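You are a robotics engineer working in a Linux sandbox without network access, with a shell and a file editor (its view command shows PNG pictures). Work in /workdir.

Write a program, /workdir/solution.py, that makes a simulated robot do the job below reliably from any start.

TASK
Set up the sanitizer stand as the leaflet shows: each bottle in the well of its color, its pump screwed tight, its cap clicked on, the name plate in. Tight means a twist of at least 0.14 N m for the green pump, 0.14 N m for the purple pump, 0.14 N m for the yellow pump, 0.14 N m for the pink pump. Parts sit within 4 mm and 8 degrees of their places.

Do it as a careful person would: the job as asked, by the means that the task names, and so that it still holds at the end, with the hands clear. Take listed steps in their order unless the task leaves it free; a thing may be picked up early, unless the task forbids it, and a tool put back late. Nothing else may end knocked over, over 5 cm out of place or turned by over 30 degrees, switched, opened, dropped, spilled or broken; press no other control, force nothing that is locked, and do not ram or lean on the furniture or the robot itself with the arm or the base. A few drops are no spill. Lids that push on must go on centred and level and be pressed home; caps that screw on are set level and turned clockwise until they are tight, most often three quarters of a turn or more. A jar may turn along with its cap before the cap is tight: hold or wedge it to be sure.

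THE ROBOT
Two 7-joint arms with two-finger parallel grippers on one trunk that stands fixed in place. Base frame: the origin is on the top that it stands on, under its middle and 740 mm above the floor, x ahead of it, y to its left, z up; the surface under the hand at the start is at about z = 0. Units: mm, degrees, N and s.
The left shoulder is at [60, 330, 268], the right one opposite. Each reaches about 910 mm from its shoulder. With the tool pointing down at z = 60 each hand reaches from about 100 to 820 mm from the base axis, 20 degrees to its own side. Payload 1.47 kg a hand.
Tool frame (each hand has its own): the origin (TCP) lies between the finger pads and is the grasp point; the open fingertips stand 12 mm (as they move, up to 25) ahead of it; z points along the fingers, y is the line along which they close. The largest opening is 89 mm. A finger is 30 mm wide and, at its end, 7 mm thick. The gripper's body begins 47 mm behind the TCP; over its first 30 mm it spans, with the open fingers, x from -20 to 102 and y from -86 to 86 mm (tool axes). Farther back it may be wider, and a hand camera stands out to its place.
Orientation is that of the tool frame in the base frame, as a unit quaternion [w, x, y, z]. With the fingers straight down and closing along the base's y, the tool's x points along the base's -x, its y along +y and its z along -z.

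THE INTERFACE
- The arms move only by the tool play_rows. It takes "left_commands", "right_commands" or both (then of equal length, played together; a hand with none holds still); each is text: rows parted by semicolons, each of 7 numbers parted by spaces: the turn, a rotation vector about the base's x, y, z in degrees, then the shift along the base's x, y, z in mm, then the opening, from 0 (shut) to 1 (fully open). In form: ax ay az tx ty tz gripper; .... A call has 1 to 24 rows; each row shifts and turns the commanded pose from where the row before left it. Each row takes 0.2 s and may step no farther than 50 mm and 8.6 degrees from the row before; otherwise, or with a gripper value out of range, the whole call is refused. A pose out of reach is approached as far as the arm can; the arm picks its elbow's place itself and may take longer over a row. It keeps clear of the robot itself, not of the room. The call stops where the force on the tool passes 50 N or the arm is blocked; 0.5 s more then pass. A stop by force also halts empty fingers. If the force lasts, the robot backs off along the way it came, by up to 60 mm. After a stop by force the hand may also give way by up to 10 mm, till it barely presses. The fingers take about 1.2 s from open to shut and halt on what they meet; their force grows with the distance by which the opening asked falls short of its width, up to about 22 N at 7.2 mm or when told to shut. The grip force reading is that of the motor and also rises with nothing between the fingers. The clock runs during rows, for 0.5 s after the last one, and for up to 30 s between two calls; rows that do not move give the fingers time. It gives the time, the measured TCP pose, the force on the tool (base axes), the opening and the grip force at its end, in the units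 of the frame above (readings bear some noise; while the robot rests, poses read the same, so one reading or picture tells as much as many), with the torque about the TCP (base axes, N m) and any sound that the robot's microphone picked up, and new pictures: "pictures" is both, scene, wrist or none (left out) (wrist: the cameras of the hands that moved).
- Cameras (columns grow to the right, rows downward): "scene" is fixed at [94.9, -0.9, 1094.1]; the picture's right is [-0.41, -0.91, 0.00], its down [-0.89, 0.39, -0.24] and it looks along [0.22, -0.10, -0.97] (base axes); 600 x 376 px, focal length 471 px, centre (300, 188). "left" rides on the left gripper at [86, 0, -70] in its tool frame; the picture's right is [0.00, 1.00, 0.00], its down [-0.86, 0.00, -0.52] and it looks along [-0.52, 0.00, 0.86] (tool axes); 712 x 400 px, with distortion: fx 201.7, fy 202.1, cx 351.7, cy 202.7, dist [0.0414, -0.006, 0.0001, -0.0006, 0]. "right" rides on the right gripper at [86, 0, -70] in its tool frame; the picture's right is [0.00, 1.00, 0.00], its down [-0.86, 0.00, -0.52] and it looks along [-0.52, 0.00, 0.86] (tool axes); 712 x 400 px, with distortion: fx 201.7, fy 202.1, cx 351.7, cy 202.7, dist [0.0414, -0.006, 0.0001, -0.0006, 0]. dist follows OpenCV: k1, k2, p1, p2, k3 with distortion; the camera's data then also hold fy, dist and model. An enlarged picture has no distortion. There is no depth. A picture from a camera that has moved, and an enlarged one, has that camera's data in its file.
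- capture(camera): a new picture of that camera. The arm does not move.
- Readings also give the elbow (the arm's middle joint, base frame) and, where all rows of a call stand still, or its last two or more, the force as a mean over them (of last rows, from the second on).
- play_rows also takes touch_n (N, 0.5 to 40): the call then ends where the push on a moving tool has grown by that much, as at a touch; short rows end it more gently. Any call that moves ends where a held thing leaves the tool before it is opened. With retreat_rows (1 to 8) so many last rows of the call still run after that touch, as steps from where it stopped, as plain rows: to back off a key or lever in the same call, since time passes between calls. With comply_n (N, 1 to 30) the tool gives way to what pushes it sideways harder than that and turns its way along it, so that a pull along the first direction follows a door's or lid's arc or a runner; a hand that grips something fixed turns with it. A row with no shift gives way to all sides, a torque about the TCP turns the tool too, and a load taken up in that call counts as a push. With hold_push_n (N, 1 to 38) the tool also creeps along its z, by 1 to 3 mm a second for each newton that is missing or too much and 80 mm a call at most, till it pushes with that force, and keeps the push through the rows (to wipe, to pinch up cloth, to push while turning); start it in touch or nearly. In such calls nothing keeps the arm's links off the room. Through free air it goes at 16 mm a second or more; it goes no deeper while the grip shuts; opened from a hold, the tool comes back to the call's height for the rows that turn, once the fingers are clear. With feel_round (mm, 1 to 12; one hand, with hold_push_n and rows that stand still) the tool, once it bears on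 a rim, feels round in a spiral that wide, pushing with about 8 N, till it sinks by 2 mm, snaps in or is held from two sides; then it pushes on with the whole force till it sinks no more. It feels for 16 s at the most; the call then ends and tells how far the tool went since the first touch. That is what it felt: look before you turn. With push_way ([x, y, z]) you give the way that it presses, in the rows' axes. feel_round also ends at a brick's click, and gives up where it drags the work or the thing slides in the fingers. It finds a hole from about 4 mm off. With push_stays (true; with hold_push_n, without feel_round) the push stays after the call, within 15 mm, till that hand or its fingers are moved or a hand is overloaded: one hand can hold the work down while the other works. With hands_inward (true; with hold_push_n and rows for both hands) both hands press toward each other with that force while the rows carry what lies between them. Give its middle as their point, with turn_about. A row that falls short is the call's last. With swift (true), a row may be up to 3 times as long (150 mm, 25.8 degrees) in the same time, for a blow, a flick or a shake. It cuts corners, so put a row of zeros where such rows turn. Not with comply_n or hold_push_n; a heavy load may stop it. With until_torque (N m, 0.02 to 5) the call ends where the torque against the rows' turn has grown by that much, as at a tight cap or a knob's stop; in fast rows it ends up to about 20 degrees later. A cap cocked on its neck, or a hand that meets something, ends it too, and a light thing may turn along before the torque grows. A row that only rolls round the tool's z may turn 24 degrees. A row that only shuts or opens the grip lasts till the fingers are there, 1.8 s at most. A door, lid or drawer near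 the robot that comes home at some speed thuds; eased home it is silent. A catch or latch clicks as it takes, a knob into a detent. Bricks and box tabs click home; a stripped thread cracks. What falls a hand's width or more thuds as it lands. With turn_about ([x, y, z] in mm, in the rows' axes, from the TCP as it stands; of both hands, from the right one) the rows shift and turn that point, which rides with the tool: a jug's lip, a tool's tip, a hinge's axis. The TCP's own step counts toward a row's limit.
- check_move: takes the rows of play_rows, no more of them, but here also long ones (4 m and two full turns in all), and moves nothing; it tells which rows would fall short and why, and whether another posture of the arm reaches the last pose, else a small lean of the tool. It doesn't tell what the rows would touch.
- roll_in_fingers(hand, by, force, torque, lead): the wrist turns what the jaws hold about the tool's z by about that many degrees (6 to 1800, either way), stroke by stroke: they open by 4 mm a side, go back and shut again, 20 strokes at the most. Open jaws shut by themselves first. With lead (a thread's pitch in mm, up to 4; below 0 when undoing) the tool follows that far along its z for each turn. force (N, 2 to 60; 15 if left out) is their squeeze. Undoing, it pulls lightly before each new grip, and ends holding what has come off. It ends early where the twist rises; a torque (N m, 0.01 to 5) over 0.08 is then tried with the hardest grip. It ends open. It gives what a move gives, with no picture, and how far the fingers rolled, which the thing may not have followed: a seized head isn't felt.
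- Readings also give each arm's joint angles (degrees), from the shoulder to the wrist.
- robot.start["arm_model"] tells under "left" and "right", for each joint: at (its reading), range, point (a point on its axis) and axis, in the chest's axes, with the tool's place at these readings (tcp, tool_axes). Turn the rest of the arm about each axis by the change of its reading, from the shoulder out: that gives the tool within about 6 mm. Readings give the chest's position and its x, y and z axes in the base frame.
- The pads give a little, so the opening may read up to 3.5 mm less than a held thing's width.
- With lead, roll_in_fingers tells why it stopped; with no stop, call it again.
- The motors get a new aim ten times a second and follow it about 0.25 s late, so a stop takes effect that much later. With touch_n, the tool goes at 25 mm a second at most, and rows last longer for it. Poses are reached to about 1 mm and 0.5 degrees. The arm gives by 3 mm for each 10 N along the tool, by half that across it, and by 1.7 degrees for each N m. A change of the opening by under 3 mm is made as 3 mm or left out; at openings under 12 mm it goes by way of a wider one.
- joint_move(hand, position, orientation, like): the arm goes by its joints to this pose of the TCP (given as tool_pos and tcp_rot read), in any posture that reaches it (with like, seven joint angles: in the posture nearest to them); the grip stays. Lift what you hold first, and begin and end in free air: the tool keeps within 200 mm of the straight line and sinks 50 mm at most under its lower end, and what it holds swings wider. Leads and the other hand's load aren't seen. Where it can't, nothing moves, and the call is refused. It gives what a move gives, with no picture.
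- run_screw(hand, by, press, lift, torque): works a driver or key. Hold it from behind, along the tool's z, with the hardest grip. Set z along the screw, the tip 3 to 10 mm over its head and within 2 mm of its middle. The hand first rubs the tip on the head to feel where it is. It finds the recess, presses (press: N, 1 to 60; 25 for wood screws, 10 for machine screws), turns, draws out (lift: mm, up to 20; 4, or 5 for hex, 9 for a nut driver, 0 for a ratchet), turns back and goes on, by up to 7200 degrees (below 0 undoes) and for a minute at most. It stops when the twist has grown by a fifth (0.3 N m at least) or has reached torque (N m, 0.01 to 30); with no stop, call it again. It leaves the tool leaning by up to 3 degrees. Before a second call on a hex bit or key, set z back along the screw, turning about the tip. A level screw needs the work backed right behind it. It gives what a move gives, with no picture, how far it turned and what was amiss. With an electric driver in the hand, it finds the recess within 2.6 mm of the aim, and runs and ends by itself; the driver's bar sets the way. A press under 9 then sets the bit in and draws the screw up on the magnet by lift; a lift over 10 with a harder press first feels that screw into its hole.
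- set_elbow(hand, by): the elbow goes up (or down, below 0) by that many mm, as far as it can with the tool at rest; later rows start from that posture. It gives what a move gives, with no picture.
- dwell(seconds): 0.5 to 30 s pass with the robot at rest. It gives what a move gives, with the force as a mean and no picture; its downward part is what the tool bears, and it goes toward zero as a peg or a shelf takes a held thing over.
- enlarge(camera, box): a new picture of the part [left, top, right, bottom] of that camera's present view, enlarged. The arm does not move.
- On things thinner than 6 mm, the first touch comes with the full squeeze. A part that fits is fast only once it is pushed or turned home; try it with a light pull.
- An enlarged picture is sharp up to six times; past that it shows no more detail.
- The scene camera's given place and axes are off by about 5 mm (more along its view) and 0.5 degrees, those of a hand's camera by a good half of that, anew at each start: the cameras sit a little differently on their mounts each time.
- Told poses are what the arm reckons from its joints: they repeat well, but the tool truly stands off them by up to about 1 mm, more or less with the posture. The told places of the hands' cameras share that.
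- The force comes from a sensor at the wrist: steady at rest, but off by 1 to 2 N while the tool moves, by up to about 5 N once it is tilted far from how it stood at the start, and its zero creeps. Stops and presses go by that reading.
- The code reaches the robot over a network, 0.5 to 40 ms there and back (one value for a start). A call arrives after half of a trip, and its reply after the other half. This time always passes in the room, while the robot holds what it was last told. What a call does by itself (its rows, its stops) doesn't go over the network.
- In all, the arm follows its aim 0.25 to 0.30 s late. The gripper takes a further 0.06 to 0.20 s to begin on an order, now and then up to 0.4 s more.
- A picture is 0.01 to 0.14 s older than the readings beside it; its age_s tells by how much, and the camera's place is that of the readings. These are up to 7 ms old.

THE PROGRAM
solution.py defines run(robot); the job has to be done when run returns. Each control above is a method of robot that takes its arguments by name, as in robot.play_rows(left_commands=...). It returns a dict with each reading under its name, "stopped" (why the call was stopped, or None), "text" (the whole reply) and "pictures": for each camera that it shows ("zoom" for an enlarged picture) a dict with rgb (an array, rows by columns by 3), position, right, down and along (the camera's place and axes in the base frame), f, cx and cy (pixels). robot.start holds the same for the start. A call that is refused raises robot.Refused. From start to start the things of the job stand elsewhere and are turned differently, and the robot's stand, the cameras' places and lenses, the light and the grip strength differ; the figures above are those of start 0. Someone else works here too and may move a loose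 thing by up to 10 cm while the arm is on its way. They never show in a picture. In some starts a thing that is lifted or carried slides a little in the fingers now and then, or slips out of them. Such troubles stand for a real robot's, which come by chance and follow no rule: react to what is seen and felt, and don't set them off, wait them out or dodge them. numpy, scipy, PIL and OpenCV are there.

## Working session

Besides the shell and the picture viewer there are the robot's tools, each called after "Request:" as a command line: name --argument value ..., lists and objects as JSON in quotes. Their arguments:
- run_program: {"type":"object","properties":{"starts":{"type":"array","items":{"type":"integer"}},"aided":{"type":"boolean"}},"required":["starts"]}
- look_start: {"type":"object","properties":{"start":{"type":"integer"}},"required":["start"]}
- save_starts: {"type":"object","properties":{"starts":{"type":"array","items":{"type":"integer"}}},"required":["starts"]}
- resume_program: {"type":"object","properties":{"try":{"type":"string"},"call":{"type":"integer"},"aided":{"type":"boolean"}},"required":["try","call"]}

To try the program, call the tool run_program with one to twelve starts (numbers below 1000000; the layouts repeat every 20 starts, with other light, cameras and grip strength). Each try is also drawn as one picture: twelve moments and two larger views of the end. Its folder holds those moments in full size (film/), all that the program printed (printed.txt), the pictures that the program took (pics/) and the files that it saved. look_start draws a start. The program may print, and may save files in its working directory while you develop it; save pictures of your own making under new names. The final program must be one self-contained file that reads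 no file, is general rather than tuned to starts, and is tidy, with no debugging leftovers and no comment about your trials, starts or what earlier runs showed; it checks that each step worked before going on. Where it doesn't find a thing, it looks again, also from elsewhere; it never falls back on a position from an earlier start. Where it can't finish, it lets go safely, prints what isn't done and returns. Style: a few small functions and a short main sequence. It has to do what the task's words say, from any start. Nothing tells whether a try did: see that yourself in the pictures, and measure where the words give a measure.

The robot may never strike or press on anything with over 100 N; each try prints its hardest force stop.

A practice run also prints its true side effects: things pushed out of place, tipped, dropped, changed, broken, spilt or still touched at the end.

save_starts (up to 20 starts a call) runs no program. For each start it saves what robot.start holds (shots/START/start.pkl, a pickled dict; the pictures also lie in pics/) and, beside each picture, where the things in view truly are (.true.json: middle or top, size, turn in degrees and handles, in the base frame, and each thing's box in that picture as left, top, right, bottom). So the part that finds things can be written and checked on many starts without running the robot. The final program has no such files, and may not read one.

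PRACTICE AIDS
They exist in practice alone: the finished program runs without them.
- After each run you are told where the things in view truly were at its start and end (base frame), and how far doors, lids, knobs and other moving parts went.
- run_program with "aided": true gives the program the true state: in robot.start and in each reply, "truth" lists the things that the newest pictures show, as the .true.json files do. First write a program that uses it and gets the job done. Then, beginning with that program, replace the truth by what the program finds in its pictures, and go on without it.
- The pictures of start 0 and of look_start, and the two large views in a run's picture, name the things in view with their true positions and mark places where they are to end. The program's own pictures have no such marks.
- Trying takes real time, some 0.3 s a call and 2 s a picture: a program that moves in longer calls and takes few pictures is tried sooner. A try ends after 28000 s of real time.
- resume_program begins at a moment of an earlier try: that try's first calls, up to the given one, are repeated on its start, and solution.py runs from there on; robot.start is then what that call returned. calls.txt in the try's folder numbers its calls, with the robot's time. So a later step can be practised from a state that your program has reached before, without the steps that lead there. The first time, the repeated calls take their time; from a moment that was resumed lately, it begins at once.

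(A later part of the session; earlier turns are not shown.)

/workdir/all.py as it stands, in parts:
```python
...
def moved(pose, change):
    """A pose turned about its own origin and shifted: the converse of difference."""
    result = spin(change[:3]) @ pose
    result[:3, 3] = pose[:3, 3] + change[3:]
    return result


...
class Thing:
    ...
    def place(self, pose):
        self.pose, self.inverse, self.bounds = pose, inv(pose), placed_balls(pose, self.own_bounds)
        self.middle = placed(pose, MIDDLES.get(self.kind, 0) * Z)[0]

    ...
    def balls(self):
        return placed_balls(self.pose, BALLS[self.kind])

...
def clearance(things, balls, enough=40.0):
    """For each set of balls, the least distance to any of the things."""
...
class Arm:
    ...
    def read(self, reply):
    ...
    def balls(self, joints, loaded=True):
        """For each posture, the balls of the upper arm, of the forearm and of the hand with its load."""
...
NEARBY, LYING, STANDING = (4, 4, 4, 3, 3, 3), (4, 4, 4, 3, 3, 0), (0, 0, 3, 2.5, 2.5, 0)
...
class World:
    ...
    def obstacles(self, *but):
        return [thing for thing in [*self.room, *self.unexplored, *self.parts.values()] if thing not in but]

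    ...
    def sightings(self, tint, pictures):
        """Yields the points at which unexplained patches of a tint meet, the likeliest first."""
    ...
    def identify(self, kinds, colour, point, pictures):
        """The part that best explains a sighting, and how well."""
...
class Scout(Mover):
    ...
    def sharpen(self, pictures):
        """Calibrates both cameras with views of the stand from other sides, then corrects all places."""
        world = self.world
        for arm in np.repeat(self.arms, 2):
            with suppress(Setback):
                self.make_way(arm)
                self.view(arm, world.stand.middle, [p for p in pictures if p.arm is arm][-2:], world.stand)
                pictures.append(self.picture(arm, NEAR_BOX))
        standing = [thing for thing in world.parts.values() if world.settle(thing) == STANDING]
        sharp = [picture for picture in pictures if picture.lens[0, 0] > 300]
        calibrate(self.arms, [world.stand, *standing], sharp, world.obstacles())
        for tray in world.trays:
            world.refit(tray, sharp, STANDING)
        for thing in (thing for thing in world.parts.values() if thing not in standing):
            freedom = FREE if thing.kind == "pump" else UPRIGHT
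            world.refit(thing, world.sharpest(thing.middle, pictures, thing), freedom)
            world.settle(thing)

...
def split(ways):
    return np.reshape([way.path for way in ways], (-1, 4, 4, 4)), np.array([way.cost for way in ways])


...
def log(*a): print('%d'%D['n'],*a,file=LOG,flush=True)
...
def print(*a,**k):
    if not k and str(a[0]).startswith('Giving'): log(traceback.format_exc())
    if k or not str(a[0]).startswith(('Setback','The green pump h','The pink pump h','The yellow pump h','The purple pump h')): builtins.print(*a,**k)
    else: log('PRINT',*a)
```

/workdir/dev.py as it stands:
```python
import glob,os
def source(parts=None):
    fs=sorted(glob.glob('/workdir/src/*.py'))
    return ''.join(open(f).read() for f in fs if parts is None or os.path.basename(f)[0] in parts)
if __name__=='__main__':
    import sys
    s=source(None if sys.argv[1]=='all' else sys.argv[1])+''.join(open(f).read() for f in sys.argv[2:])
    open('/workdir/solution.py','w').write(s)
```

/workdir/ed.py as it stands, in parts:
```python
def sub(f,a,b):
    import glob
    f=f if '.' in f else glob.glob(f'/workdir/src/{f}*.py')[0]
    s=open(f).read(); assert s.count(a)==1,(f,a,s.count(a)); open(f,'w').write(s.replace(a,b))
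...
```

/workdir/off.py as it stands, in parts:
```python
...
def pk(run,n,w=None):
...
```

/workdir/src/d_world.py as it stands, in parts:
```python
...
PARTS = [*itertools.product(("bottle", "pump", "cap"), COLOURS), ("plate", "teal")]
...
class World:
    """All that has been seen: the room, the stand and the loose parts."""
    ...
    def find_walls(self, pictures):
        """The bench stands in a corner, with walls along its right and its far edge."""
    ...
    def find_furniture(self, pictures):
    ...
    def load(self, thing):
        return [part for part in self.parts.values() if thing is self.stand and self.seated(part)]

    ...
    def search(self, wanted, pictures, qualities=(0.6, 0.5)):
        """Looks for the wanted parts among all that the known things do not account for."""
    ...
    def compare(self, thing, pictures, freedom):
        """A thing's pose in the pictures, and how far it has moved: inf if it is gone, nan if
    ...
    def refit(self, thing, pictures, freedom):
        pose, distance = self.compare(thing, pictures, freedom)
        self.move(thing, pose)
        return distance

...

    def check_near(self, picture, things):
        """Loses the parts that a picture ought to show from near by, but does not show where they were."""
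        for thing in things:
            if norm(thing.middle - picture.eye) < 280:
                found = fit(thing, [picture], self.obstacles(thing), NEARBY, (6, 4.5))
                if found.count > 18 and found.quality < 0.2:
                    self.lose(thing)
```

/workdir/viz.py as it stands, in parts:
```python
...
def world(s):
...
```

```bash
cd /workdir && python3 - <<'E'
from ed import sub,cut
W='/workdir/src/d_world.py'
sub('f','''                for tray in world.trays:
                    world.refit(tray, pictures, STANDING)
                found = track''','''                world.check_trays(pictures)
                found = track''')
sub(W,'''    def check_near(self''','''    def check_trays(self, pictures):
        """Follows a tray that has clearly been moved."""
        for tray in self.trays:
            pose, distance = self.compare(tray, pictures, STANDING)
            if distance > 9:
                tray.place(pose)

    def check_near(self''')
E
cat > /tmp/t2.py <<'E'
exec(open('/workdir/off.py').read()); import json
L={}
for f in glob.glob('/workdir/shots/*/pics/*.true.json'):
    for t in json.load(open(f))['things']:
        if 'leaflet' in t['name']: L[int(f.split('/')[3])%20]=np.array(t['centre'])
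for run in sys.argv[1:]:
    d='/workdir/runs/'+run; t0=time.time()
    n=[int(l.split()[0]) for l in open(d+'/log.txt') if l.split()[1]=='sharpen'][0]
    ps=[pk(run,i) for i in range(1,n+1) if os.path.exists(f'{d}/p{i}.pkl')]
    ps=[p for i,p in enumerate(ps) if i not in (0,3)]
    W=World(); W.find_walls(ps[:4]); W.find_furniture(ps)
    R=[]; _id=W.identify
    def ident(*a):
        r=_id(*a); R.append(r); return r
    W.identify=ident
    W.search(PARTS,ps)
    print(run,len(W.parts),'idents',len(R),'min count',min(r.count for r in R if r.quality>.5),'q',sorted(round(float(r.quality),2) for r in R)[-14:-11],'leaflet',(L[int(run.split('start')[1])%20]-W.leaflet.middle)[:2],int(time.time()-t0),flush=True)
E
cd runs; A=$(ls -d 034_* 036_* | tr '\n' ' '); set -- $A; cd ..; (OMP_NUM_THREADS=1 timeout 560 python3 /tmp/t2.py ${@:1:7} > /tmp/a.txt 2>&1 &  OMP_NUM_THREADS=1 timeout 560 python3 /tmp/t2.py ${@:8} > /tmp/b.txt 2>&1; wait); cat /tmp/a.txt /tmp/b.txt
```

```text
034_start1020 13 idents 13 min count 162 q [0.81, 0.81] leaflet [95. -2.] 14
034_start1022 13 idents 13 min count 127 q [0.75, 0.77] leaflet [97. -1.] 16
034_start1023 13 idents 13 min count 157 q [0.81, 0.83] leaflet [93.  1.] 17
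034_start1024 13 idents 13 min count 104 q [0.6, 0.74] leaflet [97. -1.] 18
034_start1026 13 idents 13 min count 121 q [0.65, 0.71] leaflet [97. -1.] 17
034_start1027 13 idents 13 min count 160 q [0.64, 0.8] leaflet [97. -1.] 17
034_start1028 13 idents 14 min count 142 q [0.3, 0.68, 0.71] leaflet [97. -1.] 16
034_start1029 13 idents 13 min count 60 q [0.67, 0.67] leaflet [97. -1.] 19
034_start1030 13 idents 14 min count 139 q [0.22, 0.67, 0.72] leaflet [97. -1.] 17
034_start1031 13 idents 13 min count 54 q [0.78, 0.8] leaflet [95. -3.] 16
034_start1032 12 idents 17 min count 147 q [0.0, 0.41, 0.62] leaflet [95. -1.] 18
034_start1038 13 idents 13 min count 160 q [0.67, 0.68] leaflet [97. -1.] 15
036_start2014 13 idents 13 min count 153 q [0.67, 0.74] leaflet [97. -3.] 18
036_start2017 13 idents 14 min count 100 q [0.4, 0.67, 0.73] leaflet [95. -3.] 19
```

```bash
cd /workdir && grep -n "find\|SETB" runs/034_start1032/log.txt | head -5; cat >> /tmp/t2.py <<'E'
if len(sys.argv)==2:
    print([k for k in PARTS if k not in W.parts]); W.identify=_id
    for k in [k for k in PARTS if k not in W.parts]:
        for pt in itertools.islice(W.sightings(k[1],ps),4):
            credible=lambda *a:True; r=W.identify([k[0]],k[1],pt,ps); print(pt,r[1:],r.thing and (r.thing.middle,r.thing.pose[:3,2],[(str(o),round(float(clearance([o],r.thing.balls())))) for o in W.obstacles() if clearance([o],r.thing.balls())<10]))
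E
OMP_NUM_THREADS=1 python3 /tmp/t2.py 034_start1032
```

```text
3:42 find ('pump', 'pink') [145s sim 69]
4:48   fit find pink pump q 0.00 n 69 [0. 0. 0. 0. 0. 0.] at [ 312.9 -208.5   -0. ] err [ -8.1 -74.5 -41.5] tilt 87
124:460   SETBACK take the fingers did not get the green cap
127:460 find ('cap', 'green') [1015s sim 780]
128:466   fit find green cap q 0.00 n 68 [0. 0. 0. 0. 0. 0.] at [104.7 -19.8  -0. ] err [  9.7 -78.8  -0. ]
034_start1032 12 idents 17 min count 147 q [0.0, 0.41, 0.62] leaflet [95. -1.] 17
[('pump', 'pink')]
[ 331.9 -158.    12. ] (0, 0) None
[ 326.  -158.1   48. ] (0, 0) None
```

```bash
cd /workdir && timeout 400 ./DRY 1 "14" "17" 2>&1 | cut -c1-250; python3 dev.py all dbg.py
```

```text
14 PgrR12* > PpiR6 > | sim 421 cpu 100
17 BgrL6* > PpuR5 > | sim 398 cpu 86
```

Request:
run_program --starts '[3014,3017,3004,3005,3009,3000,3001,3013,3015,3016,3019,3008]' --aided true

```text
start 3014: the program ran to its end; ended at 953 s after 558 calls; force stops 0; side effects: none; picture: runs/038_start3014/film.png
truly, at the start (base frame, mm): sanitizer stand middle [334.0, 54.0, 21.0], turned -91.0 degrees; aloe bottle middle [331.0, 284.0, 57.0], turned -43.0 degrees; lavender bottle middle [335.0, 451.0, 57.0], turned -14.0 degrees; lemon bottle middle [488.0, 349.0, 57.0], turned -100.0 degrees; rose bottle middle [192.0, 156.0, 53.0], turned -173.0 degrees; name plate middle [248.0, 351.0, 26.0], turned -89.0 degrees; green pump middle [301.0, -294.0, 20.0], turned 0.0 degrees; green dust cap middle [483.0, 8.0, 18.0], turned -28.0 degrees; purple pump middle [246.0, -192.0, 19.0], turned -141.0 degrees; purple dust cap middle [480.0, -256.0, 22.0], turned -17.0 degrees; yellow pump middle [425.0, -181.0, 18.0], turned 131.0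 degrees; yellow dust cap middle [479.0, 79.0, 18.0], turned 146.0 degrees; pink pump middle [327.0, -285.0, 18.0], turned 18.0 degrees; pink dust cap middle [202.0, 29.0, 18.0], turned 61.0 degrees; parts tray middle [363.0, -260.0, 44.0], turned -90.0 degrees; sanitizer leaflet middle [633.0, 45.0, 133.0], turned -90.0 degrees
truly, at the end (base frame, mm): sanitizer stand middle [334.0, 54.0, 21.0], turned -91.0 degrees; aloe bottle middle [346.0, 150.0, 69.0], turned -3.0 degrees; lavender bottle middle [346.0, 86.0, 69.0], turned -93.0 degrees; lemon bottle middle [344.0, 22.0, 69.0], turned 177.0 degrees; rose bottle middle [343.0, -42.0, 69.0], turned 177.0 degrees; name plate middle [293.0, 55.0, 36.0], turned 89.0 degrees; green pump middle [346.0, 150.0, 94.0], turned 78.0 degrees; green dust cap middle [346.0, 150.0, 145.0], turned -13.0 degrees; purple pump middle [346.0, 86.0, 94.0], turned 29.0 degrees; purple dust cap middle [346.0, 86.0, 145.0], turned 27.0 degrees; yellow pump middle [344.0, 22.0, 94.0], turned 64.0 degrees; yellow dust cap middle [344.0, 22.0, 145.0], turned 129.0 degrees; pink pump middle [343.0, -42.0, 94.0], turned 153.0 degrees; pink dust cap middle [343.0, -42.0, 145.0], turned 60.0 degrees; parts tray middle [363.0, -260.0, 44.0], turned -90.0 degrees
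The stand is set up.

start 3017: the program ran to its end; ended at 1069 s after 609 calls; force stops 0; side effects: none; picture: runs/038_start3017/film.png
truly, at the start (base frame, mm): sanitizer stand middle [304.0, -57.0, 21.0], turned -92.0 degrees; aloe bottle middle [81.0, 226.0, 53.0], turned 142.0 degrees; lavender bottle middle [418.0, 57.0, 53.0], turned -136.0 degrees; lemon bottle middle [407.0, 351.0, 57.0], turned -132.0 degrees; rose bottle middle [439.0, -43.0, 53.0], turned 142.0 degrees; name plate middle [203.0, 250.0, 26.0], turned -90.0 degrees; green pump middle [429.0, -264.0, 20.0], turned -136.0 degrees; green dust cap middle [194.0, -366.0, 22.0], turned 1.0 degrees; purple pump middle [496.0, -86.0, 47.0], turned -158.0 degrees; purple dust cap middle [415.0, -370.0, 22.0], turned 155.0 degrees; yellow pump middle [328.0, -489.0, 73.0], turned -113.0 degrees; yellow dust cap middle [298.0, -573.0, 18.0], turned -45.0 degrees; pink pump middle [244.0, -55.0, 42.0], turned 88.0 degrees; pink dust cap middle [274.0, -305.0, 22.0], turned -107.0 degrees; sanitizer leaflet middle [583.0, -55.0, 133.0], turned -90.0 degrees; parts tray middle [292.0, -362.0, 44.0], turned -89.0 degrees
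truly, at the end (base frame, mm): sanitizer stand middle [304.0, -57.0, 21.0], turned -92.0 degrees; aloe bottle middle [318.0, 39.0, 69.0], turned 86.0 degrees; lavender bottle middle [316.0, -25.0, 69.0], turned 176.0 degrees; lemon bottle middle [314.0, -89.0, 69.0], turned 87.0 degrees; rose bottle middle [312.0, -153.0, 69.0], turned 87.0 degrees; name plate middle [263.0, -56.0, 36.0], turned -92.0 degrees; green pump middle [318.0, 39.0, 94.0], turned -159.0 degrees; green dust cap middle [318.0, 39.0, 145.0], turned 0.0 degrees; purple pump middle [316.0, -25.0, 94.0], turned 19.0 degrees; purple dust cap middle [316.0, -25.0, 145.0], turned -162.0 degrees; yellow pump middle [314.0, -89.0, 94.0], turned -33.0 degrees; yellow dust cap middle [314.0, -89.0, 145.0], turned 0.0 degrees; pink pump middle [312.0, -153.0, 94.0], turned -133.0 degrees; pink dust cap middle [312.0, -153.0, 145.0], turned -93.0 degrees; parts tray middle [292.0, -362.0, 44.0], turned -89.0 degrees
The stand is set up.

start 3004: the program ran to its end; ended at 957 s after 575 calls; force stops 0; side effects: none; picture: runs/038_start3004/film.png
truly, at the start (base frame, mm): sanitizer stand middle [309.0, 96.0, 21.0], turned -99.0 degrees; aloe bottle middle [436.0, 77.0, 53.0], turned -26.0 degrees; lavender bottle middle [490.0, 399.0, 57.0], turned 126.0 degrees; lemon bottle middle [352.0, 442.0, 57.0], turned -36.0 degrees; rose bottle middle [137.0, 83.0, 53.0], turned 99.0 degrees; name plate middle [253.0, 400.0, 26.0], turned -90.0 degrees; green pump middle [283.0, -165.0, 28.0], turned 42.0 degrees; green dust cap middle [211.0, -125.0, 22.0], turned -42.0 degrees; purple pump middle [454.0, -295.0, 20.0], turned 111.0 degrees; purple dust cap middle [154.0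, -194.0, 18.0], turned -5.0 degrees; yellow pump middle [458.0, -448.0, 15.0], turned -176.0 degrees; yellow dust cap middle [488.0, 7.0, 18.0], turned -51.0 degrees; pink pump middle [265.0, -29.0, 18.0], turned -1.0 degrees; pink dust cap middle [416.0, -231.0, 22.0], turned -35.0 degrees; parts tray middle [330.0, -223.0, 44.0], turned -95.0 degrees; sanitizer leaflet middle [633.0, 95.0, 133.0], turned -90.0 degrees
truly, at the end (base frame, mm): sanitizer stand middle [309.0, 96.0, 21.0], turned -99.0 degrees; aloe bottle middle [336.0, 189.0, 69.0], turned -11.0 degrees; lavender bottle middle [326.0, 125.0, 69.0], turned 80.0 degrees; lemon bottle middle [315.0, 62.0, 69.0], turned -101.0 degrees; rose bottle middle [305.0, -1.0, 69.0], turned 78.0 degrees; name plate middle [271.0, 102.0, 36.0], turned 81.0 degrees; green pump middle [336.0, 189.0, 94.0], turned 75.0 degrees; green dust cap middle [336.0, 189.0, 145.0], turned -111.0 degrees; purple pump middle [326.0, 125.0, 94.0], turned -99.0 degrees; purple dust cap middle [326.0, 125.0, 145.0], turned 47.0 degrees; yellow pump middle [315.0, 62.0, 94.0], turned 22.0 degrees; yellow dust cap middle [315.0, 62.0, 145.0], turned -31.0 degrees; pink pump middle [305.0, -1.0, 94.0], turned -46.0 degrees; pink dust cap middle [305.0, -1.0, 145.0], turned 1.0 degrees; parts tray middle [330.0, -222.0, 44.0], turned -95.0 degrees; parts tray middle [363.0, 400.0, 8.0], turned -90.0 degrees
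The stand is set up.

start 3005: the program ran to its end; ended at 1002 s after 575 calls; force stops 0; side effects: none; picture: runs/038_start3005/film.png
truly, at the start (base frame, mm): sanitizer stand middle [265.0, 64.0, 21.0], turned -88.0 degrees; aloe bottle middle [427.0, 119.0, 53.0], turned -114.0 degrees; lavender bottle middle [85.0, 133.0, 53.0], turned -53.0 degrees; lemon bottle middle [415.0, 443.0, 57.0], turned -139.0 degrees; rose bottle middle [263.0, 286.0, 57.0], turned 19.0 degrees; name plate middle [182.0, 382.0, 26.0], turned -96.0 degrees; green pump middle [217.0, -303.0, 20.0], turned 21.0 degrees; green dust cap middle [400.0, -289.0, 22.0], turned 178.0 degrees; purple pump middle [219.0, -289.0, 23.0], turned 98.0 degrees; purple dust cap middle [177.0, -213.0, 22.0], turned -165.0 degrees; yellow pump middle [367.0, -391.0, 28.0], turned -150.0 degrees; yellow dust cap middle [86.0, -225.0, 18.0], turned 24.0 degrees; pink pump middle [420.0, -210.0, 18.0], turned 124.0 degrees; pink dust cap middle [301.0, -349.0, 22.0], turned -58.0 degrees; sanitizer leaflet middle [583.0, 45.0, 133.0], turned -90.0 degrees; parts tray middle [313.0, -260.0, 44.0], turned -90.0 degrees
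truly, at the end (base frame, mm): sanitizer stand middle [265.0, 64.0, 21.0], turned -88.0 degrees; aloe bottle middle [272.0, 161.0, 69.0], turned -90.0 degrees; lavender bottle middle [276.0, 96.0, 69.0], turned -90.0 degrees; lemon bottle middle [278.0, 33.0, 69.0], turned 180.0 degrees; rose bottle middle [279.0, -32.0, 69.0], turned -89.0 degrees; name plate middle [224.0, 62.0, 36.0], turned 92.0 degrees; green pump middle [272.0, 161.0, 94.0], turned -119.0 degrees; green dust cap middle [272.0, 161.0, 145.0], turned 165.0 degrees; purple pump middle [276.0, 96.0, 94.0], turned -146.0 degrees; purple dust cap middle [276.0, 96.0, 145.0], turned -41.0 degrees; yellow pump middle [278.0, 33.0, 94.0], turned 177.0 degrees; yellow dust cap middle [278.0, 33.0, 145.0], turned -94.0 degrees; pink pump middle [279.0, -32.0, 94.0], turned -143.0 degrees; pink dust cap middle [279.0, -32.0, 145.0], turned 4.0 degrees; parts tray middle [313.0, -260.0, 44.0], turned -90.0 degrees; parts tray middle [292.0, 371.0, 8.0], turned -96.0 degrees
The stand is set up.

start 3009: the program ran to its end; ended at 895 s after 547 calls; force stops 0; side effects: none; picture: runs/038_start3009/film.png
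truly, at the start (base frame, mm): sanitizer stand middle [332.0, -192.0, 21.0], turned -96.0 degrees; aloe bottle middle [155.0, -96.0, 53.0], turned 95.0 degrees; lavender bottle middle [294.0, 87.0, 57.0], turned 99.0 degrees; lemon bottle middle [454.0, 104.0, 57.0], turned -115.0 degrees; rose bottle middle [447.0, -209.0, 53.0], turned 86.0 degrees; name plate middle [253.0, 100.0, 26.0], turned -90.0 degrees; green pump middle [343.0, -715.0, 16.0], turned -106.0 degrees; green dust cap middle [142.0, -406.0, 18.0], turned 39.0 degrees; purple pump middle [185.0, -615.0, 18.0], turned 62.0 degrees; purple dust cap middle [449.0, -494.0, 22.0], turned 59.0 degrees; yellow pump middle [356.0, -454.0, 18.0], turned -66.0 degrees; yellow dust cap middle [226.0, -345.0, 18.0], turned 159.0 degrees; pink pump middle [491.0, -585.0, 18.0], turned -114.0 degrees; pink dust cap middle [232.0, -131.0, 18.0], turned 173.0 degrees; parts tray middle [363.0, 100.0, 8.0], turned -90.0 degrees; sanitizer leaflet middle [633.0, -205.0, 133.0], turned -90.0 degrees
truly, at the end (base frame, mm): sanitizer stand middle [332.0, -192.0, 21.0], turned -96.0 degrees; aloe bottle middle [353.0, -98.0, 69.0], turned 82.0 degrees; lavender bottle middle [347.0, -161.0, 69.0], turned 173.0 degrees; lemon bottle middle [340.0, -225.0, 69.0], turned -98.0 degrees; rose bottle middle [333.0, -289.0, 69.0], turned 82.0 degrees; name plate middle [292.0, -188.0, 36.0], turned -96.0 degrees; green pump middle [353.0, -98.0, 94.0], turned 171.0 degrees; green dust cap middle [353.0, -98.0, 145.0], turned 19.0 degrees; purple pump middle [347.0, -161.0, 94.0], turned -156.0 degrees; purple dust cap middle [346.0, -161.0, 145.0], turned 99.0 degrees; yellow pump middle [340.0, -225.0, 94.0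], turned -93.0 degrees; yellow dust cap middle [340.0, -225.0, 145.0], turned 152.0 degrees; pink pump middle [333.0, -289.0, 94.0], turned 177.0 degrees; pink dust cap middle [333.0, -289.0, 145.0], turned 108.0 degrees; parts tray middle [346.0, -530.0, 44.0], turned -91.0 degrees
The stand is set up.

start 3000: the program ran to its end; ended at 1143 s after 643 calls; force stops 0; side effects: none; picture: runs/038_start3000/film.png
truly, at the start (base frame, mm): sanitizer stand middle [322.0, -69.0, 21.0], turned -86.0 degrees; aloe bottle middle [375.0, 178.0, 57.0], turned -114.0 degrees; lavender bottle middle [461.0, 26.0, 53.0], turned -136.0 degrees; lemon bottle middle [399.0, 261.0, 57.0], turned -147.0 degrees; rose bottle middle [150.0, -152.0, 53.0], turned -12.0 degrees; name plate middle [233.0, 290.0, 26.0], turned -99.0 degrees; green pump middle [466.0, -271.0, 20.0], turned -127.0 degrees; green dust cap middle [311.0, -548.0, 18.0], turned 122.0 degrees; purple pump middle [441.0, -195.0, 15.0], turned 99.0 degrees; purple dust cap middle [473.0, -427.0, 22.0], turned -74.0 degrees; yellow pump middle [331.0, -314.0, 49.0], turned -45.0 degrees; yellow dust cap middle [203.0, -40.0, 18.0], turned 34.0 degrees; pink pump middle [472.0, -239.0, 20.0], turned -100.0 degrees; pink dust cap middle [495.0, -333.0, 22.0], turned -112.0 degrees; sanitizer leaflet middle [635.0, -78.0, 133.0], turned -90.0 degrees; parts tray middle [363.0, -360.0, 44.0], turned -90.0 degrees
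truly, at the end (base frame, mm): sanitizer stand middle [322.0, -69.0, 21.0], turned -86.0 degrees; aloe bottle middle [325.0, 27.0, 69.0], turned -178.0 degrees; lavender bottle middle [330.0, -37.0, 69.0], turned -88.0 degrees; lemon bottle middle [335.0, -101.0, 69.0], turned -177.0 degrees; rose bottle middle [340.0, -164.0, 69.0], turned -176.0 degrees; name plate middle [281.0, -72.0, 36.0], turned 94.0 degrees; green pump middle [325.0, 27.0, 94.0], turned 126.0 degrees; green dust cap middle [325.0, 27.0, 145.0], turned -99.0 degrees; purple pump middle [330.0, -37.0, 94.0], turned 51.0 degrees; purple dust cap middle [330.0, -37.0, 145.0], turned -9.0 degrees; yellow pump middle [335.0, -101.0, 94.0], turned -166.0 degrees; yellow dust cap middle [335.0, -101.0, 145.0], turned 40.0 degrees; pink pump middle [340.0, -164.0, 94.0], turned -41.0 degrees; pink dust cap middle [340.0, -164.0, 145.0], turned -90.0 degrees; parts tray middle [363.0, -360.0, 44.0], turned -90.0 degrees
The stand is set up.

start 3001: the program ran to its end; ended at 924 s after 561 calls; force stops 0; side effects: none; picture: runs/038_start3001/film.png
truly, at the start (base frame, mm): sanitizer stand middle [318.0, 35.0, 21.0], turned -89.0 degrees; aloe bottle middle [496.0, 455.0, 57.0], turned 88.0 degrees; lavender bottle middle [187.0, 24.0, 53.0], turned -87.0 degrees; lemon bottle middle [472.0, 362.0, 57.0], turned -172.0 degrees; rose bottle middle [164.0, 207.0, 53.0], turned 59.0 degrees; name plate middle [253.0, 350.0, 26.0], turned -90.0 degrees; green pump middle [295.0, -348.0, 18.0], turned 98.0 degrees; green dust cap middle [480.0, -181.0, 22.0], turned -110.0 degrees; purple pump middle [297.0, -284.0, 18.0], turned 103.0 degrees; purple dust cap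 middle [237.0, -173.0, 22.0], turned 33.0 degrees; yellow pump middle [372.0, -386.0, 17.0], turned -5.0 degrees; yellow dust cap middle [159.0, -80.0, 18.0], turned -160.0 degrees; pink pump middle [475.0, -267.0, 18.0], turned -135.0 degrees; pink dust cap middle [448.0, -77.0, 18.0], turned 137.0 degrees; parts tray middle [363.0, -260.0, 44.0], turned -90.0 degrees; sanitizer leaflet middle [633.0, 45.0, 133.0], turned -90.0 degrees
truly, at the end (base frame, mm): sanitizer stand middle [318.0, 35.0, 21.0], turned -89.0 degrees; aloe bottle middle [327.0, 131.0, 69.0], turned 0.0 degrees; lavender bottle middle [328.0, 68.0, 69.0], turned -1.0 degrees; lemon bottle middle [329.0, 3.0, 69.0], turned 179.0 degrees; rose bottle middle [331.0, -60.0, 69.0], turned 0.0 degrees; name plate middle [277.0, 34.0, 36.0], turned 91.0 degrees; green pump middle [327.0, 131.0, 94.0], turned -133.0 degrees; green dust cap middle [327.0, 131.0, 145.0], turned -3.0 degrees; purple pump middle [328.0, 68.0, 94.0], turned -114.0 degrees; purple dust cap middle [328.0, 68.0, 145.0], turned -10.0 degrees; yellow pump middle [329.0, 3.0, 94.0], turned -127.0 degrees; yellow dust cap middle [329.0, 3.0, 145.0], turned -98.0 degrees; pink pump middle [331.0, -60.0, 94.0], turned 47.0 degrees; pink dust cap middle [331.0, -60.0, 145.0], turned 154.0 degrees; parts tray middle [363.0, -260.0, 44.0], turned -90.0 degrees
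The stand is set up.

start 3013: the program ran to its end; ended at 944 s after 572 calls; force stops 0; side effects: none; picture: runs/038_start3013/film.png
truly, at the start (base frame, mm): sanitizer stand middle [330.0, 52.0, 21.0], turned -86.0 degrees; aloe bottle middle [411.0, 360.0, 57.0], turned 95.0 degrees; lavender bottle middle [334.0, 272.0, 57.0], turned -61.0 degrees; lemon bottle middle [431.0, 435.0, 57.0], turned 19.0 degrees; rose bottle middle [202.0, 137.0, 53.0], turned 21.0 degrees; name plate middle [230.0, 339.0, 26.0], turned -87.0 degrees; green pump middle [334.0, -288.0, 53.0], turned 125.0 degrees; green dust cap middle [450.0, 111.0, 18.0], turned -84.0 degrees; purple pump middle [500.0, -505.0, 16.0], turned 128.0 degrees; purple dust cap middle [242.0, -342.0, 22.0], turned 31.0 degrees; yellow pump middle [296.0, -227.0, 18.0], turned -155.0 degrees; yellow dust cap middle [467.0, -19.0, 18.0], turned 151.0 degrees; pink pump middle [463.0, -222.0, 18.0], turned 135.0 degrees; pink dust cap middle [195.0, -62.0, 18.0], turned -91.0 degrees; parts tray middle [349.0, -249.0, 44.0], turned -84.0 degrees; sanitizer leaflet middle [633.0, 45.0, 133.0], turned -90.0 degrees
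truly, at the end (base frame, mm): sanitizer stand middle [330.0, 52.0, 21.0], turned -86.0 degrees; aloe bottle middle [335.0, 148.0, 69.0], turned 94.0 degrees; lavender bottle middle [339.0, 84.0, 69.0], turned -86.0 degrees; lemon bottle middle [343.0, 21.0, 69.0], turned 2.0 degrees; rose bottle middle [348.0, -43.0, 69.0], turned 2.0 degrees; name plate middle [289.0, 49.0, 36.0], turned 94.0 degrees; green pump middle [335.0, 148.0, 94.0], turned 61.0 degrees; green dust cap middle [335.0, 148.0, 145.0], turned -108.0 degrees; purple pump middle [339.0, 84.0, 94.0], turned -89.0 degrees; purple dust cap middle [339.0, 84.0, 145.0], turned 37.0 degrees; yellow pump middle [343.0, 21.0, 94.0], turned -132.0 degrees; yellow dust cap middle [343.0, 21.0, 145.0], turned 154.0 degrees; pink pump middle [348.0, -43.0, 94.0], turned -116.0 degrees; pink dust cap middle [348.0, -43.0, 145.0], turned -101.0 degrees; parts tray middle [349.0, -249.0, 44.0], turned -84.0 degrees
The stand is set up.

start 3015: the program ran to its end; ended at 1346 s after 717 calls; force stops 0; side effects: none; picture: runs/038_start3015/film.png
truly, at the start (base frame, mm): sanitizer stand middle [314.0, 107.0, 21.0], turned -91.0 degrees; aloe bottle middle [149.0, 434.0, 53.0], turned 155.0 degrees; lavender bottle middle [494.0, 418.0, 57.0], turned 9.0 degrees; lemon bottle middle [467.0, 344.0, 57.0], turned -99.0 degrees; rose bottle middle [328.0, 394.0, 57.0], turned 127.0 degrees; name plate middle [253.0, 400.0, 26.0], turned -90.0 degrees; green pump middle [230.0, -285.0, 38.0], turned -95.0 degrees; green dust cap middle [438.0, -438.0, 18.0], turned 148.0 degrees; purple pump middle [229.0, 10.0, 15.0], turned 155.0 degrees; purple dust cap middle [480.0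, -132.0, 22.0], turned 5.0 degrees; yellow pump middle [500.0, -43.0, 15.0], turned 12.0 degrees; yellow dust cap middle [258.0, -96.0, 22.0], turned -30.0 degrees; pink pump middle [348.0, -245.0, 18.0], turned 139.0 degrees; pink dust cap middle [250.0, -295.0, 22.0], turned -24.0 degrees; parts tray middle [363.0, -210.0, 44.0], turned -90.0 degrees; sanitizer leaflet middle [633.0, 95.0, 133.0], turned -90.0 degrees
truly, at the end (base frame, mm): sanitizer stand middle [314.0, 107.0, 21.0], turned -91.0 degrees; aloe bottle middle [328.0, 203.0, 69.0], turned 87.0 degrees; lavender bottle middle [326.0, 139.0, 69.0], turned -91.0 degrees; lemon bottle middle [324.0, 74.0, 69.0], turned -93.0 degrees; rose bottle middle [323.0, 11.0, 69.0], turned 88.0 degrees; name plate middle [273.0, 107.0, 36.0], turned 89.0 degrees; green pump middle [328.0, 203.0, 94.0], turned -42.0 degrees; green dust cap middle [328.0, 203.0, 145.0], turned -64.0 degrees; purple pump middle [326.0, 139.0, 94.0], turned 1.0 degrees; purple dust cap middle [326.0, 139.0, 145.0], turned 36.0 degrees; yellow pump middle [324.0, 74.0, 94.0], turned 30.0 degrees; yellow dust cap middle [324.0, 74.0, 145.0], turned -2.0 degrees; pink pump middle [323.0, 11.0, 94.0], turned 149.0 degrees; pink dust cap middle [323.0, 11.0, 145.0], turned 156.0 degrees; parts tray middle [363.0, -210.0, 44.0], turned -90.0 degrees; parts tray middle [363.0, 400.0, 8.0], turned -90.0 degrees
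The stand is set up.

start 3016: the program ran to its end; ended at 1154 s after 667 calls; force stops 0; side effects: none; picture: runs/038_start3016/film.png
truly, at the start (base frame, mm): sanitizer stand middle [287.0, 162.0, 21.0], turned -91.0 degrees; aloe bottle middle [427.0, 260.0, 53.0], turned 108.0 degrees; lavender bottle middle [220.0, 569.0, 57.0], turned 90.0 degrees; lemon bottle middle [399.0, 363.0, 57.0], turned 18.0 degrees; rose bottle middle [416.0, 86.0, 53.0], turned -2.0 degrees; name plate middle [178.0, 461.0, 26.0], turned -91.0 degrees; green pump middle [241.0, -120.0, 20.0], turned -50.0 degrees; green dust cap middle [410.0, -198.0, 22.0], turned 102.0 degrees; purple pump middle [183.0, -219.0, 18.0], turned 79.0 degrees; purple dust cap middle [384.0, -288.0, 22.0], turned 159.0 degrees; yellow pump middle [209.0, -281.0, 20.0], turned 52.0 degrees; yellow dust cap middle [399.0, -102.0, 22.0], turned 82.0 degrees; pink pump middle [289.0, -50.0, 18.0], turned 38.0 degrees; parts tray middle [304.0, -183.0, 44.0], turned -92.0 degrees; sanitizer leaflet middle [583.0, 145.0, 133.0], turned -90.0 degrees; parts tray middle [288.0, 460.0, 8.0], turned -91.0 degrees
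truly, at the end (base frame, mm): sanitizer stand middle [287.0, 162.0, 21.0], turned -91.0 degrees; aloe bottle middle [299.0, 258.0, 69.0], turned 177.0 degrees; lavender bottle middle [298.0, 194.0, 69.0], turned -93.0 degrees; lemon bottle middle [297.0, 130.0, 69.0], turned -3.0 degrees; rose bottle middle [297.0, 66.0, 69.0], turned -3.0 degrees; name plate middle [249.0, 163.0, 36.0], turned 89.0 degrees; green pump middle [299.0, 258.0, 94.0], turned 177.0 degrees; green dust cap middle [299.0, 258.0, 145.0], turned -168.0 degrees; purple pump middle [298.0, 194.0, 94.0], turned -117.0 degrees; purple dust cap middle [298.0, 194.0, 145.0], turned -21.0 degrees; yellow pump middle [297.0, 130.0, 94.0], turned -32.0 degrees; yellow dust cap middle [297.0, 130.0, 145.0], turned -128.0 degrees; pink pump middle [297.0, 66.0, 94.0], turned -143.0 degrees; pink dust cap middle [297.0, 66.0, 145.0], turned -171.0 degrees; parts tray middle [304.0, -183.0, 44.0], turned -92.0 degrees; parts tray middle [288.0, 460.0, 8.0], turned -91.0 degrees
The stand is set up.

start 3019: the program ran to its end; ended at 1004 s after 579 calls; force stops 0; side effects: none; picture: runs/038_start3019/film.png
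truly, at the start (base frame, mm): sanitizer stand middle [338.0, -5.0, 21.0], turned -90.0 degrees; aloe bottle middle [337.0, 361.0, 57.0], turned 75.0 degrees; lavender bottle middle [187.0, 17.0, 53.0], turned 51.0 degrees; lemon bottle middle [457.0, 30.0, 53.0], turned -130.0 degrees; rose bottle middle [121.0, 214.0, 53.0], turned 41.0 degrees; name plate middle [253.0, 300.0, 26.0], turned -90.0 degrees; green pump middle [335.0, -284.0, 20.0], turned 106.0 degrees; green dust cap middle [123.0, -174.0, 18.0], turned -102.0 degrees; purple pump middle [506.0, -315.0, 18.0], turned -10.0 degrees; purple dust cap middle [465.0, -111.0, 18.0], turned -92.0 degrees; yellow pump middle [208.0, -101.0, 24.0], turned 25.0 degrees; yellow dust cap middle [459.0, -214.0, 22.0], turned 110.0 degrees; pink pump middle [458.0, -441.0, 28.0], turned -12.0 degrees; pink dust cap middle [218.0, -63.0, 18.0], turned 152.0 degrees; sanitizer leaflet middle [633.0, -5.0, 133.0], turned -90.0 degrees; parts tray middle [363.0, -310.0, 44.0], turned -90.0 degrees
truly, at the end (base frame, mm): sanitizer stand middle [338.0, -5.0, 21.0], turned -90.0 degrees; aloe bottle middle [349.0, 91.0, 69.0], turned 88.0 degrees; lavender bottle middle [349.0, 27.0, 69.0], turned -2.0 degrees; lemon bottle middle [348.0, -37.0, 69.0], turned -92.0 degrees; rose bottle middle [348.0, -101.0, 69.0], turned -2.0 degrees; name plate middle [297.0, -5.0, 36.0], turned -90.0 degrees; green pump middle [349.0, 91.0, 94.0], turned 1.0 degrees; green dust cap middle [349.0, 91.0, 145.0], turned -24.0 degrees; purple pump middle [349.0, 27.0, 94.0], turned -131.0 degrees; purple dust cap middle [349.0, 27.0, 145.0], turned -62.0 degrees; yellow pump middle [348.0, -37.0, 94.0], turned 144.0 degrees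; yellow dust cap middle [348.0, -37.0, 145.0], turned 142.0 degrees; pink pump middle [348.0, -101.0, 94.0], turned 80.0 degrees; pink dust cap middle [348.0, -101.0, 145.0], turned 140.0 degrees; parts tray middle [363.0, -310.0, 44.0], turned -90.0 degrees
The stand is set up.

start 3008: the program ran to its end; ended at 927 s after 547 calls; force stops 0; side effects: none; picture: runs/038_start3008/film.png
truly, at the start (base frame, mm): sanitizer stand middle [338.0, 95.0, 21.0], turned -90.0 degrees; aloe bottle middle [175.0, 190.0, 53.0], turned -119.0 degrees; lavender bottle middle [335.0, 355.0, 57.0], turned -111.0 degrees; lemon bottle middle [438.0, 190.0, 53.0], turned -139.0 degrees; rose bottle middle [471.0, 375.0, 57.0], turned -133.0 degrees; name plate middle [232.0, 406.0, 26.0], turned -86.0 degrees; green pump middle [280.0, -181.0, 18.0], turned -165.0 degrees; green dust cap middle [206.0, 99.0, 18.0], turned 100.0 degrees; purple pump middle [434.0, -361.0, 51.0], turned -123.0 degrees; purple dust cap middle [476.0, -193.0, 22.0], turned -140.0 degrees; yellow pump middle [470.0, -290.0, 18.0], turned -175.0 degrees; yellow dust cap middle [276.0, -380.0, 18.0], turned 180.0 degrees; pink pump middle [494.0, 6.0, 24.0], turned 93.0 degrees; pink dust cap middle [278.0, -303.0, 22.0], turned 113.0 degrees; parts tray middle [363.0, -210.0, 44.0], turned -90.0 degrees; sanitizer leaflet middle [633.0, 95.0, 133.0], turned -90.0 degrees
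truly, at the end (base frame, mm): sanitizer stand middle [338.0, 95.0, 21.0], turned -90.0 degrees; aloe bottle middle [349.0, 191.0, 69.0], turned 178.0 degrees; lavender bottle middle [349.0, 127.0, 69.0], turned 179.0 degrees; lemon bottle middle [349.0, 63.0, 69.0], turned 178.0 degrees; rose bottle middle [349.0, -1.0, 69.0], turned 178.0 degrees; name plate middle [299.0, 95.0, 36.0], turned 90.0 degrees; green pump middle [349.0, 191.0, 94.0], turned -132.0 degrees; green dust cap middle [349.0, 191.0, 145.0], turned 159.0 degrees; purple pump middle [349.0, 127.0, 94.0], turned -111.0 degrees; purple dust cap middle [349.0, 127.0, 145.0], turned -93.0 degrees; yellow pump middle [349.0, 63.0, 94.0], turned -144.0 degrees; yellow dust cap middle [349.0, 63.0, 145.0], turned -135.0 degrees; pink pump middle [349.0, -1.0, 94.0], turned -29.0 degrees; pink dust cap middle [349.0, -1.0, 145.0], turned 128.0 degrees; parts tray middle [363.0, -210.0, 44.0], turned -90.0 degrees; parts tray middle [342.0, 414.0, 8.0], turned -86.0 degrees
The stand is set up.
```

```bash
cd /workdir; ./SB 038 | cut -c1-330; ./FT 038 | cut -c1-200; grep -c "leant\|blocked" runs/038*/all.txt | tr '\n' ' '; grep -h "thud" runs/038*/all.txt | wc -l
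```

```text
== 3000: 321 take moved;539 take missed yellow cap;610 take the left arm has no free way; touches6: 0 lowerings: 14
== 3001:  touches6: 0 lowerings: 13
== 3004:  touches6: 0 lowerings: 14
== 3005: 200 take moved; touches6: 0 lowerings: 13
== 3008:  touches6: 0 lowerings: 13
== 3009:  touches6: 0 lowerings: 14
== 3013:  touches6: 0 lowerings: 19
== 3014:  touches6: 0 lowerings: 13
== 3015: 207 take moved;363 take moved;453 insert the right arm has no free way;456 put_aside the right arm has no free way;468 take moved;508 take moved; touches6: 0 lowerings: 15
== 3016: 145 take missed green pump; touches6: 1 lowerings: 17
== 3017: 128 put_aside stopped in row 12 (left hand): the held thing left the t;309 take moved; touches6: 1 lowerings: 13
== 3019: 449 take missed green cap; touches6: 0 lowerings: 13
038_start3000 {'name plate': 7}
038_start3001 {'name plate': 7}
038_start3004 {}
038_start3005 {'name plate': 7}
038_start3008 {}
038_start3009 {'name plate': 7}
038_start3013 {'name plate': 7}
038_start3014 {'name plate': 7}
038_start3015 {'name plate': 7}
038_start3016 {}
038_start3017 {'name plate': 7}
038_start3019 {'name plate': 7}
runs/038_start3000/all.txt:0 runs/038_start3001/all.txt:0 runs/038_start3004/all.txt:0 runs/038_start3005/all.txt:0 runs/038_start3008/all.txt:0 runs/038_start3009/all.txt:0 runs/038_start3013/all.txt:0 runs/038_start3014/all.txt:0 runs/038_start3015/all.txt:0 runs/038_start3016/all.txt:0 runs/038_start3017/all.txt:0 runs/038_start3019/all.txt:0 1
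```

View /workdir/runs/038_start3015/film.png

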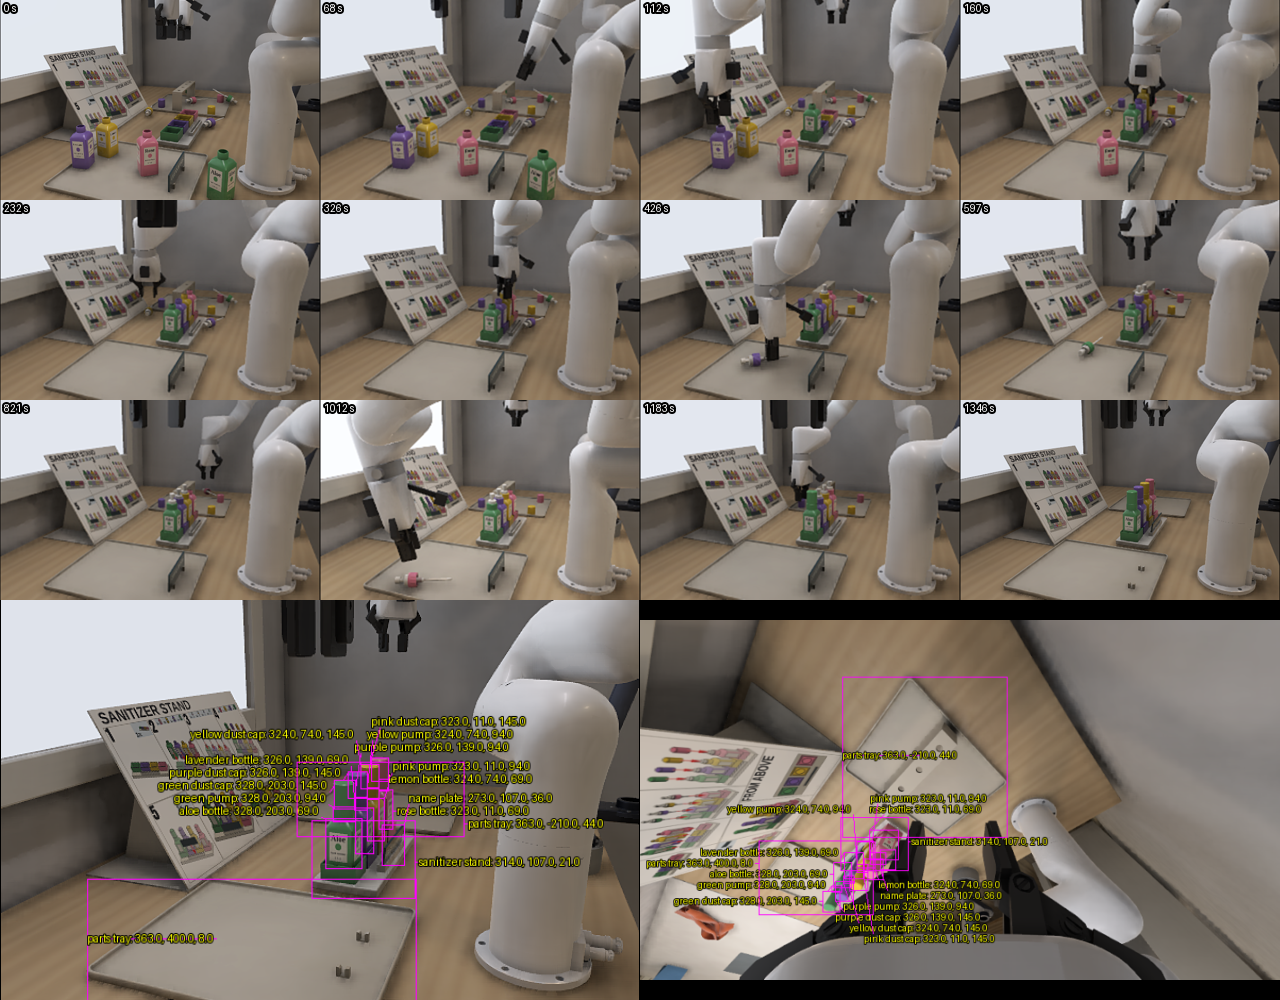

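```bash
cd /workdir && W=170 ./G 038_start3015 436 520 | head -50; echo; W=170 ./G 038_start3000 596 625 | head -16
```

```text
437 take pink pump right cost 15.3 tilt 90 slant 0 [336.7 -436.8 105.8] [336.7 -436.8 35.8] [1008s sim 815]
441 fit take pink pump q 0.89 n 101 [-0.5 -0.5 0.1 0.2 0.5 -0.] at [336.9 -436.2 16.] err [0.5 0.5 0.7] tilt 89
447 insert right [1020s sim 830]
450 fit measure_hold pink pump q 0.40 n 77 [0 0 0 -0.4 0 -0.5] at [322.2 10.3 252.4] err [0.1 3.4 -0.1] tilt 6
453 SETBACK insert the right arm has no free way
453 PRINT Setback: the right arm has no free way.
453 let_go [1041s sim 848]
453 put_aside right [1041s sim 848]
456 SETBACK put_aside the right arm has no free way
459  r play 3 [379.1 -330 122.4] gap 31.6 F [-0.5 0.2 1.4] touch 
462 advance pink pump [1082s sim 883]
463 take pink pump right cost 8.3 tilt 75 slant 21 [374.2 -334.9 187.5] [374.2 -334.9 117.5] [1097s sim 890]
468 fit take pink pump q 0.11 n 105 [0.4 -0.4 -0.2 0 0.5 0.4] at [378.1 -330.5 103.1] err [32.6 -11.9 77.8] tilt 107
468 SETBACK take something has been moved
468 PRINT Setback: something has been moved.
468 let_go [1105s sim 900]
468 find ('pump', 'pink') [1105s sim 900]
475 fit find pink pump q 0.15 n 214 [-0.6 0.6 0.2 -0.1 0 -0.7] at [378.1 -330.9 102.] err [32.5 -12.2 76.1] tilt 107
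475 advance pink pump [1120s sim 912]
475 make_room pink pump [1121s sim 912]
478 take pink pump left cost 14.2 tilt 90 slant 35 [299.8 -235.3 173.8] [357.1 -250.9 63.8] [1159s sim 931]
483 fit take pink pump q 0.81 n 63 [-0.8 0.1 0.2 -0.9 -1.4 -0.] at [359.8 -325.4 22.] err [-0.3 -1.1 0.9] tilt 107
488 put_aside left [1175s sim 953]
491 fit measure_hold pink pump q 0.85 n 66 [0 -0.8 0 -1.3 0 1.6] at [417.6 487.9 88.5] err [0.1 0.5 0.7] tilt 89
500 advance pink pump [1203s sim 982]
501 take pink pump left cost 14.5 tilt 75 slant 15 [422.5 489.9 102.1] [422.5 489.9 32.1] [1206s sim 984]
508 fit take pink pump q 0.90 n 96 [-1.8 -2.6 0.9 2.6 6 4.3] at [420.4 493.9 17.3] err [2 2.2 -2.5] tilt 89
508 SETBACK take something has been moved
508 PRINT Setback: something has been moved.
508 let_go [1214s sim 995]
508 find ('pump', 'pink') [1214s sim 995]
514 fit find pink pump q 0.84 n 209 [0.4 -0.8 -0.7 -1.9 -0.7 1.2] at [418.5 493.2 18.5] err [0 1.8 -1.6] tilt 89
514 advance pink pump [1220s sim 1002]
515 take pink pump left cost 9.3 tilt 75 slant 12 [421.6 494.6 105.8] [421.6 494.6 35.8] [1225s sim 1004]
519 fit take pink pump q 0.92 n 103 [-0.1 0.3 0 0.8 -0.2 -0.] at [419.3 493 20.4] err [0.8 1.5 0.4] tilt 89

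598 fit check yellow cap q 0.82 n 23 [0 0 0 0 -0.3 0.] at [334.9 -100.1 126.5] err [-0.1 0.9 -0.5]
598 advance teal plate [1225s sim 1039]
601 advance teal plate [1233s sim 1049]
602 take teal plate left cost 16.4 tilt 20 slant 20 [224.4 241.2 123.7] [224.4 241.2 53.7] [1237s sim 1052]
610 SETBACK take the left arm has no free way
610 PRINT Setback: the left arm has no free way.
610 let_go [1262s sim 1081]
610 advance teal plate [1262s sim 1081]
613 take teal plate right cost 16.6 tilt 20 slant 20 [224.4 241.2 123.7] [224.4 241.2 53.7] [1274s sim 1090]
618 fit take teal plate q 0.67 n 49 [0.1 0.6 0.2 -0.8 0.2 0.2] at [231.6 290.8 4.] err [-1.2 0.8 -2.]
623 insert right [1286s sim 1111]
```

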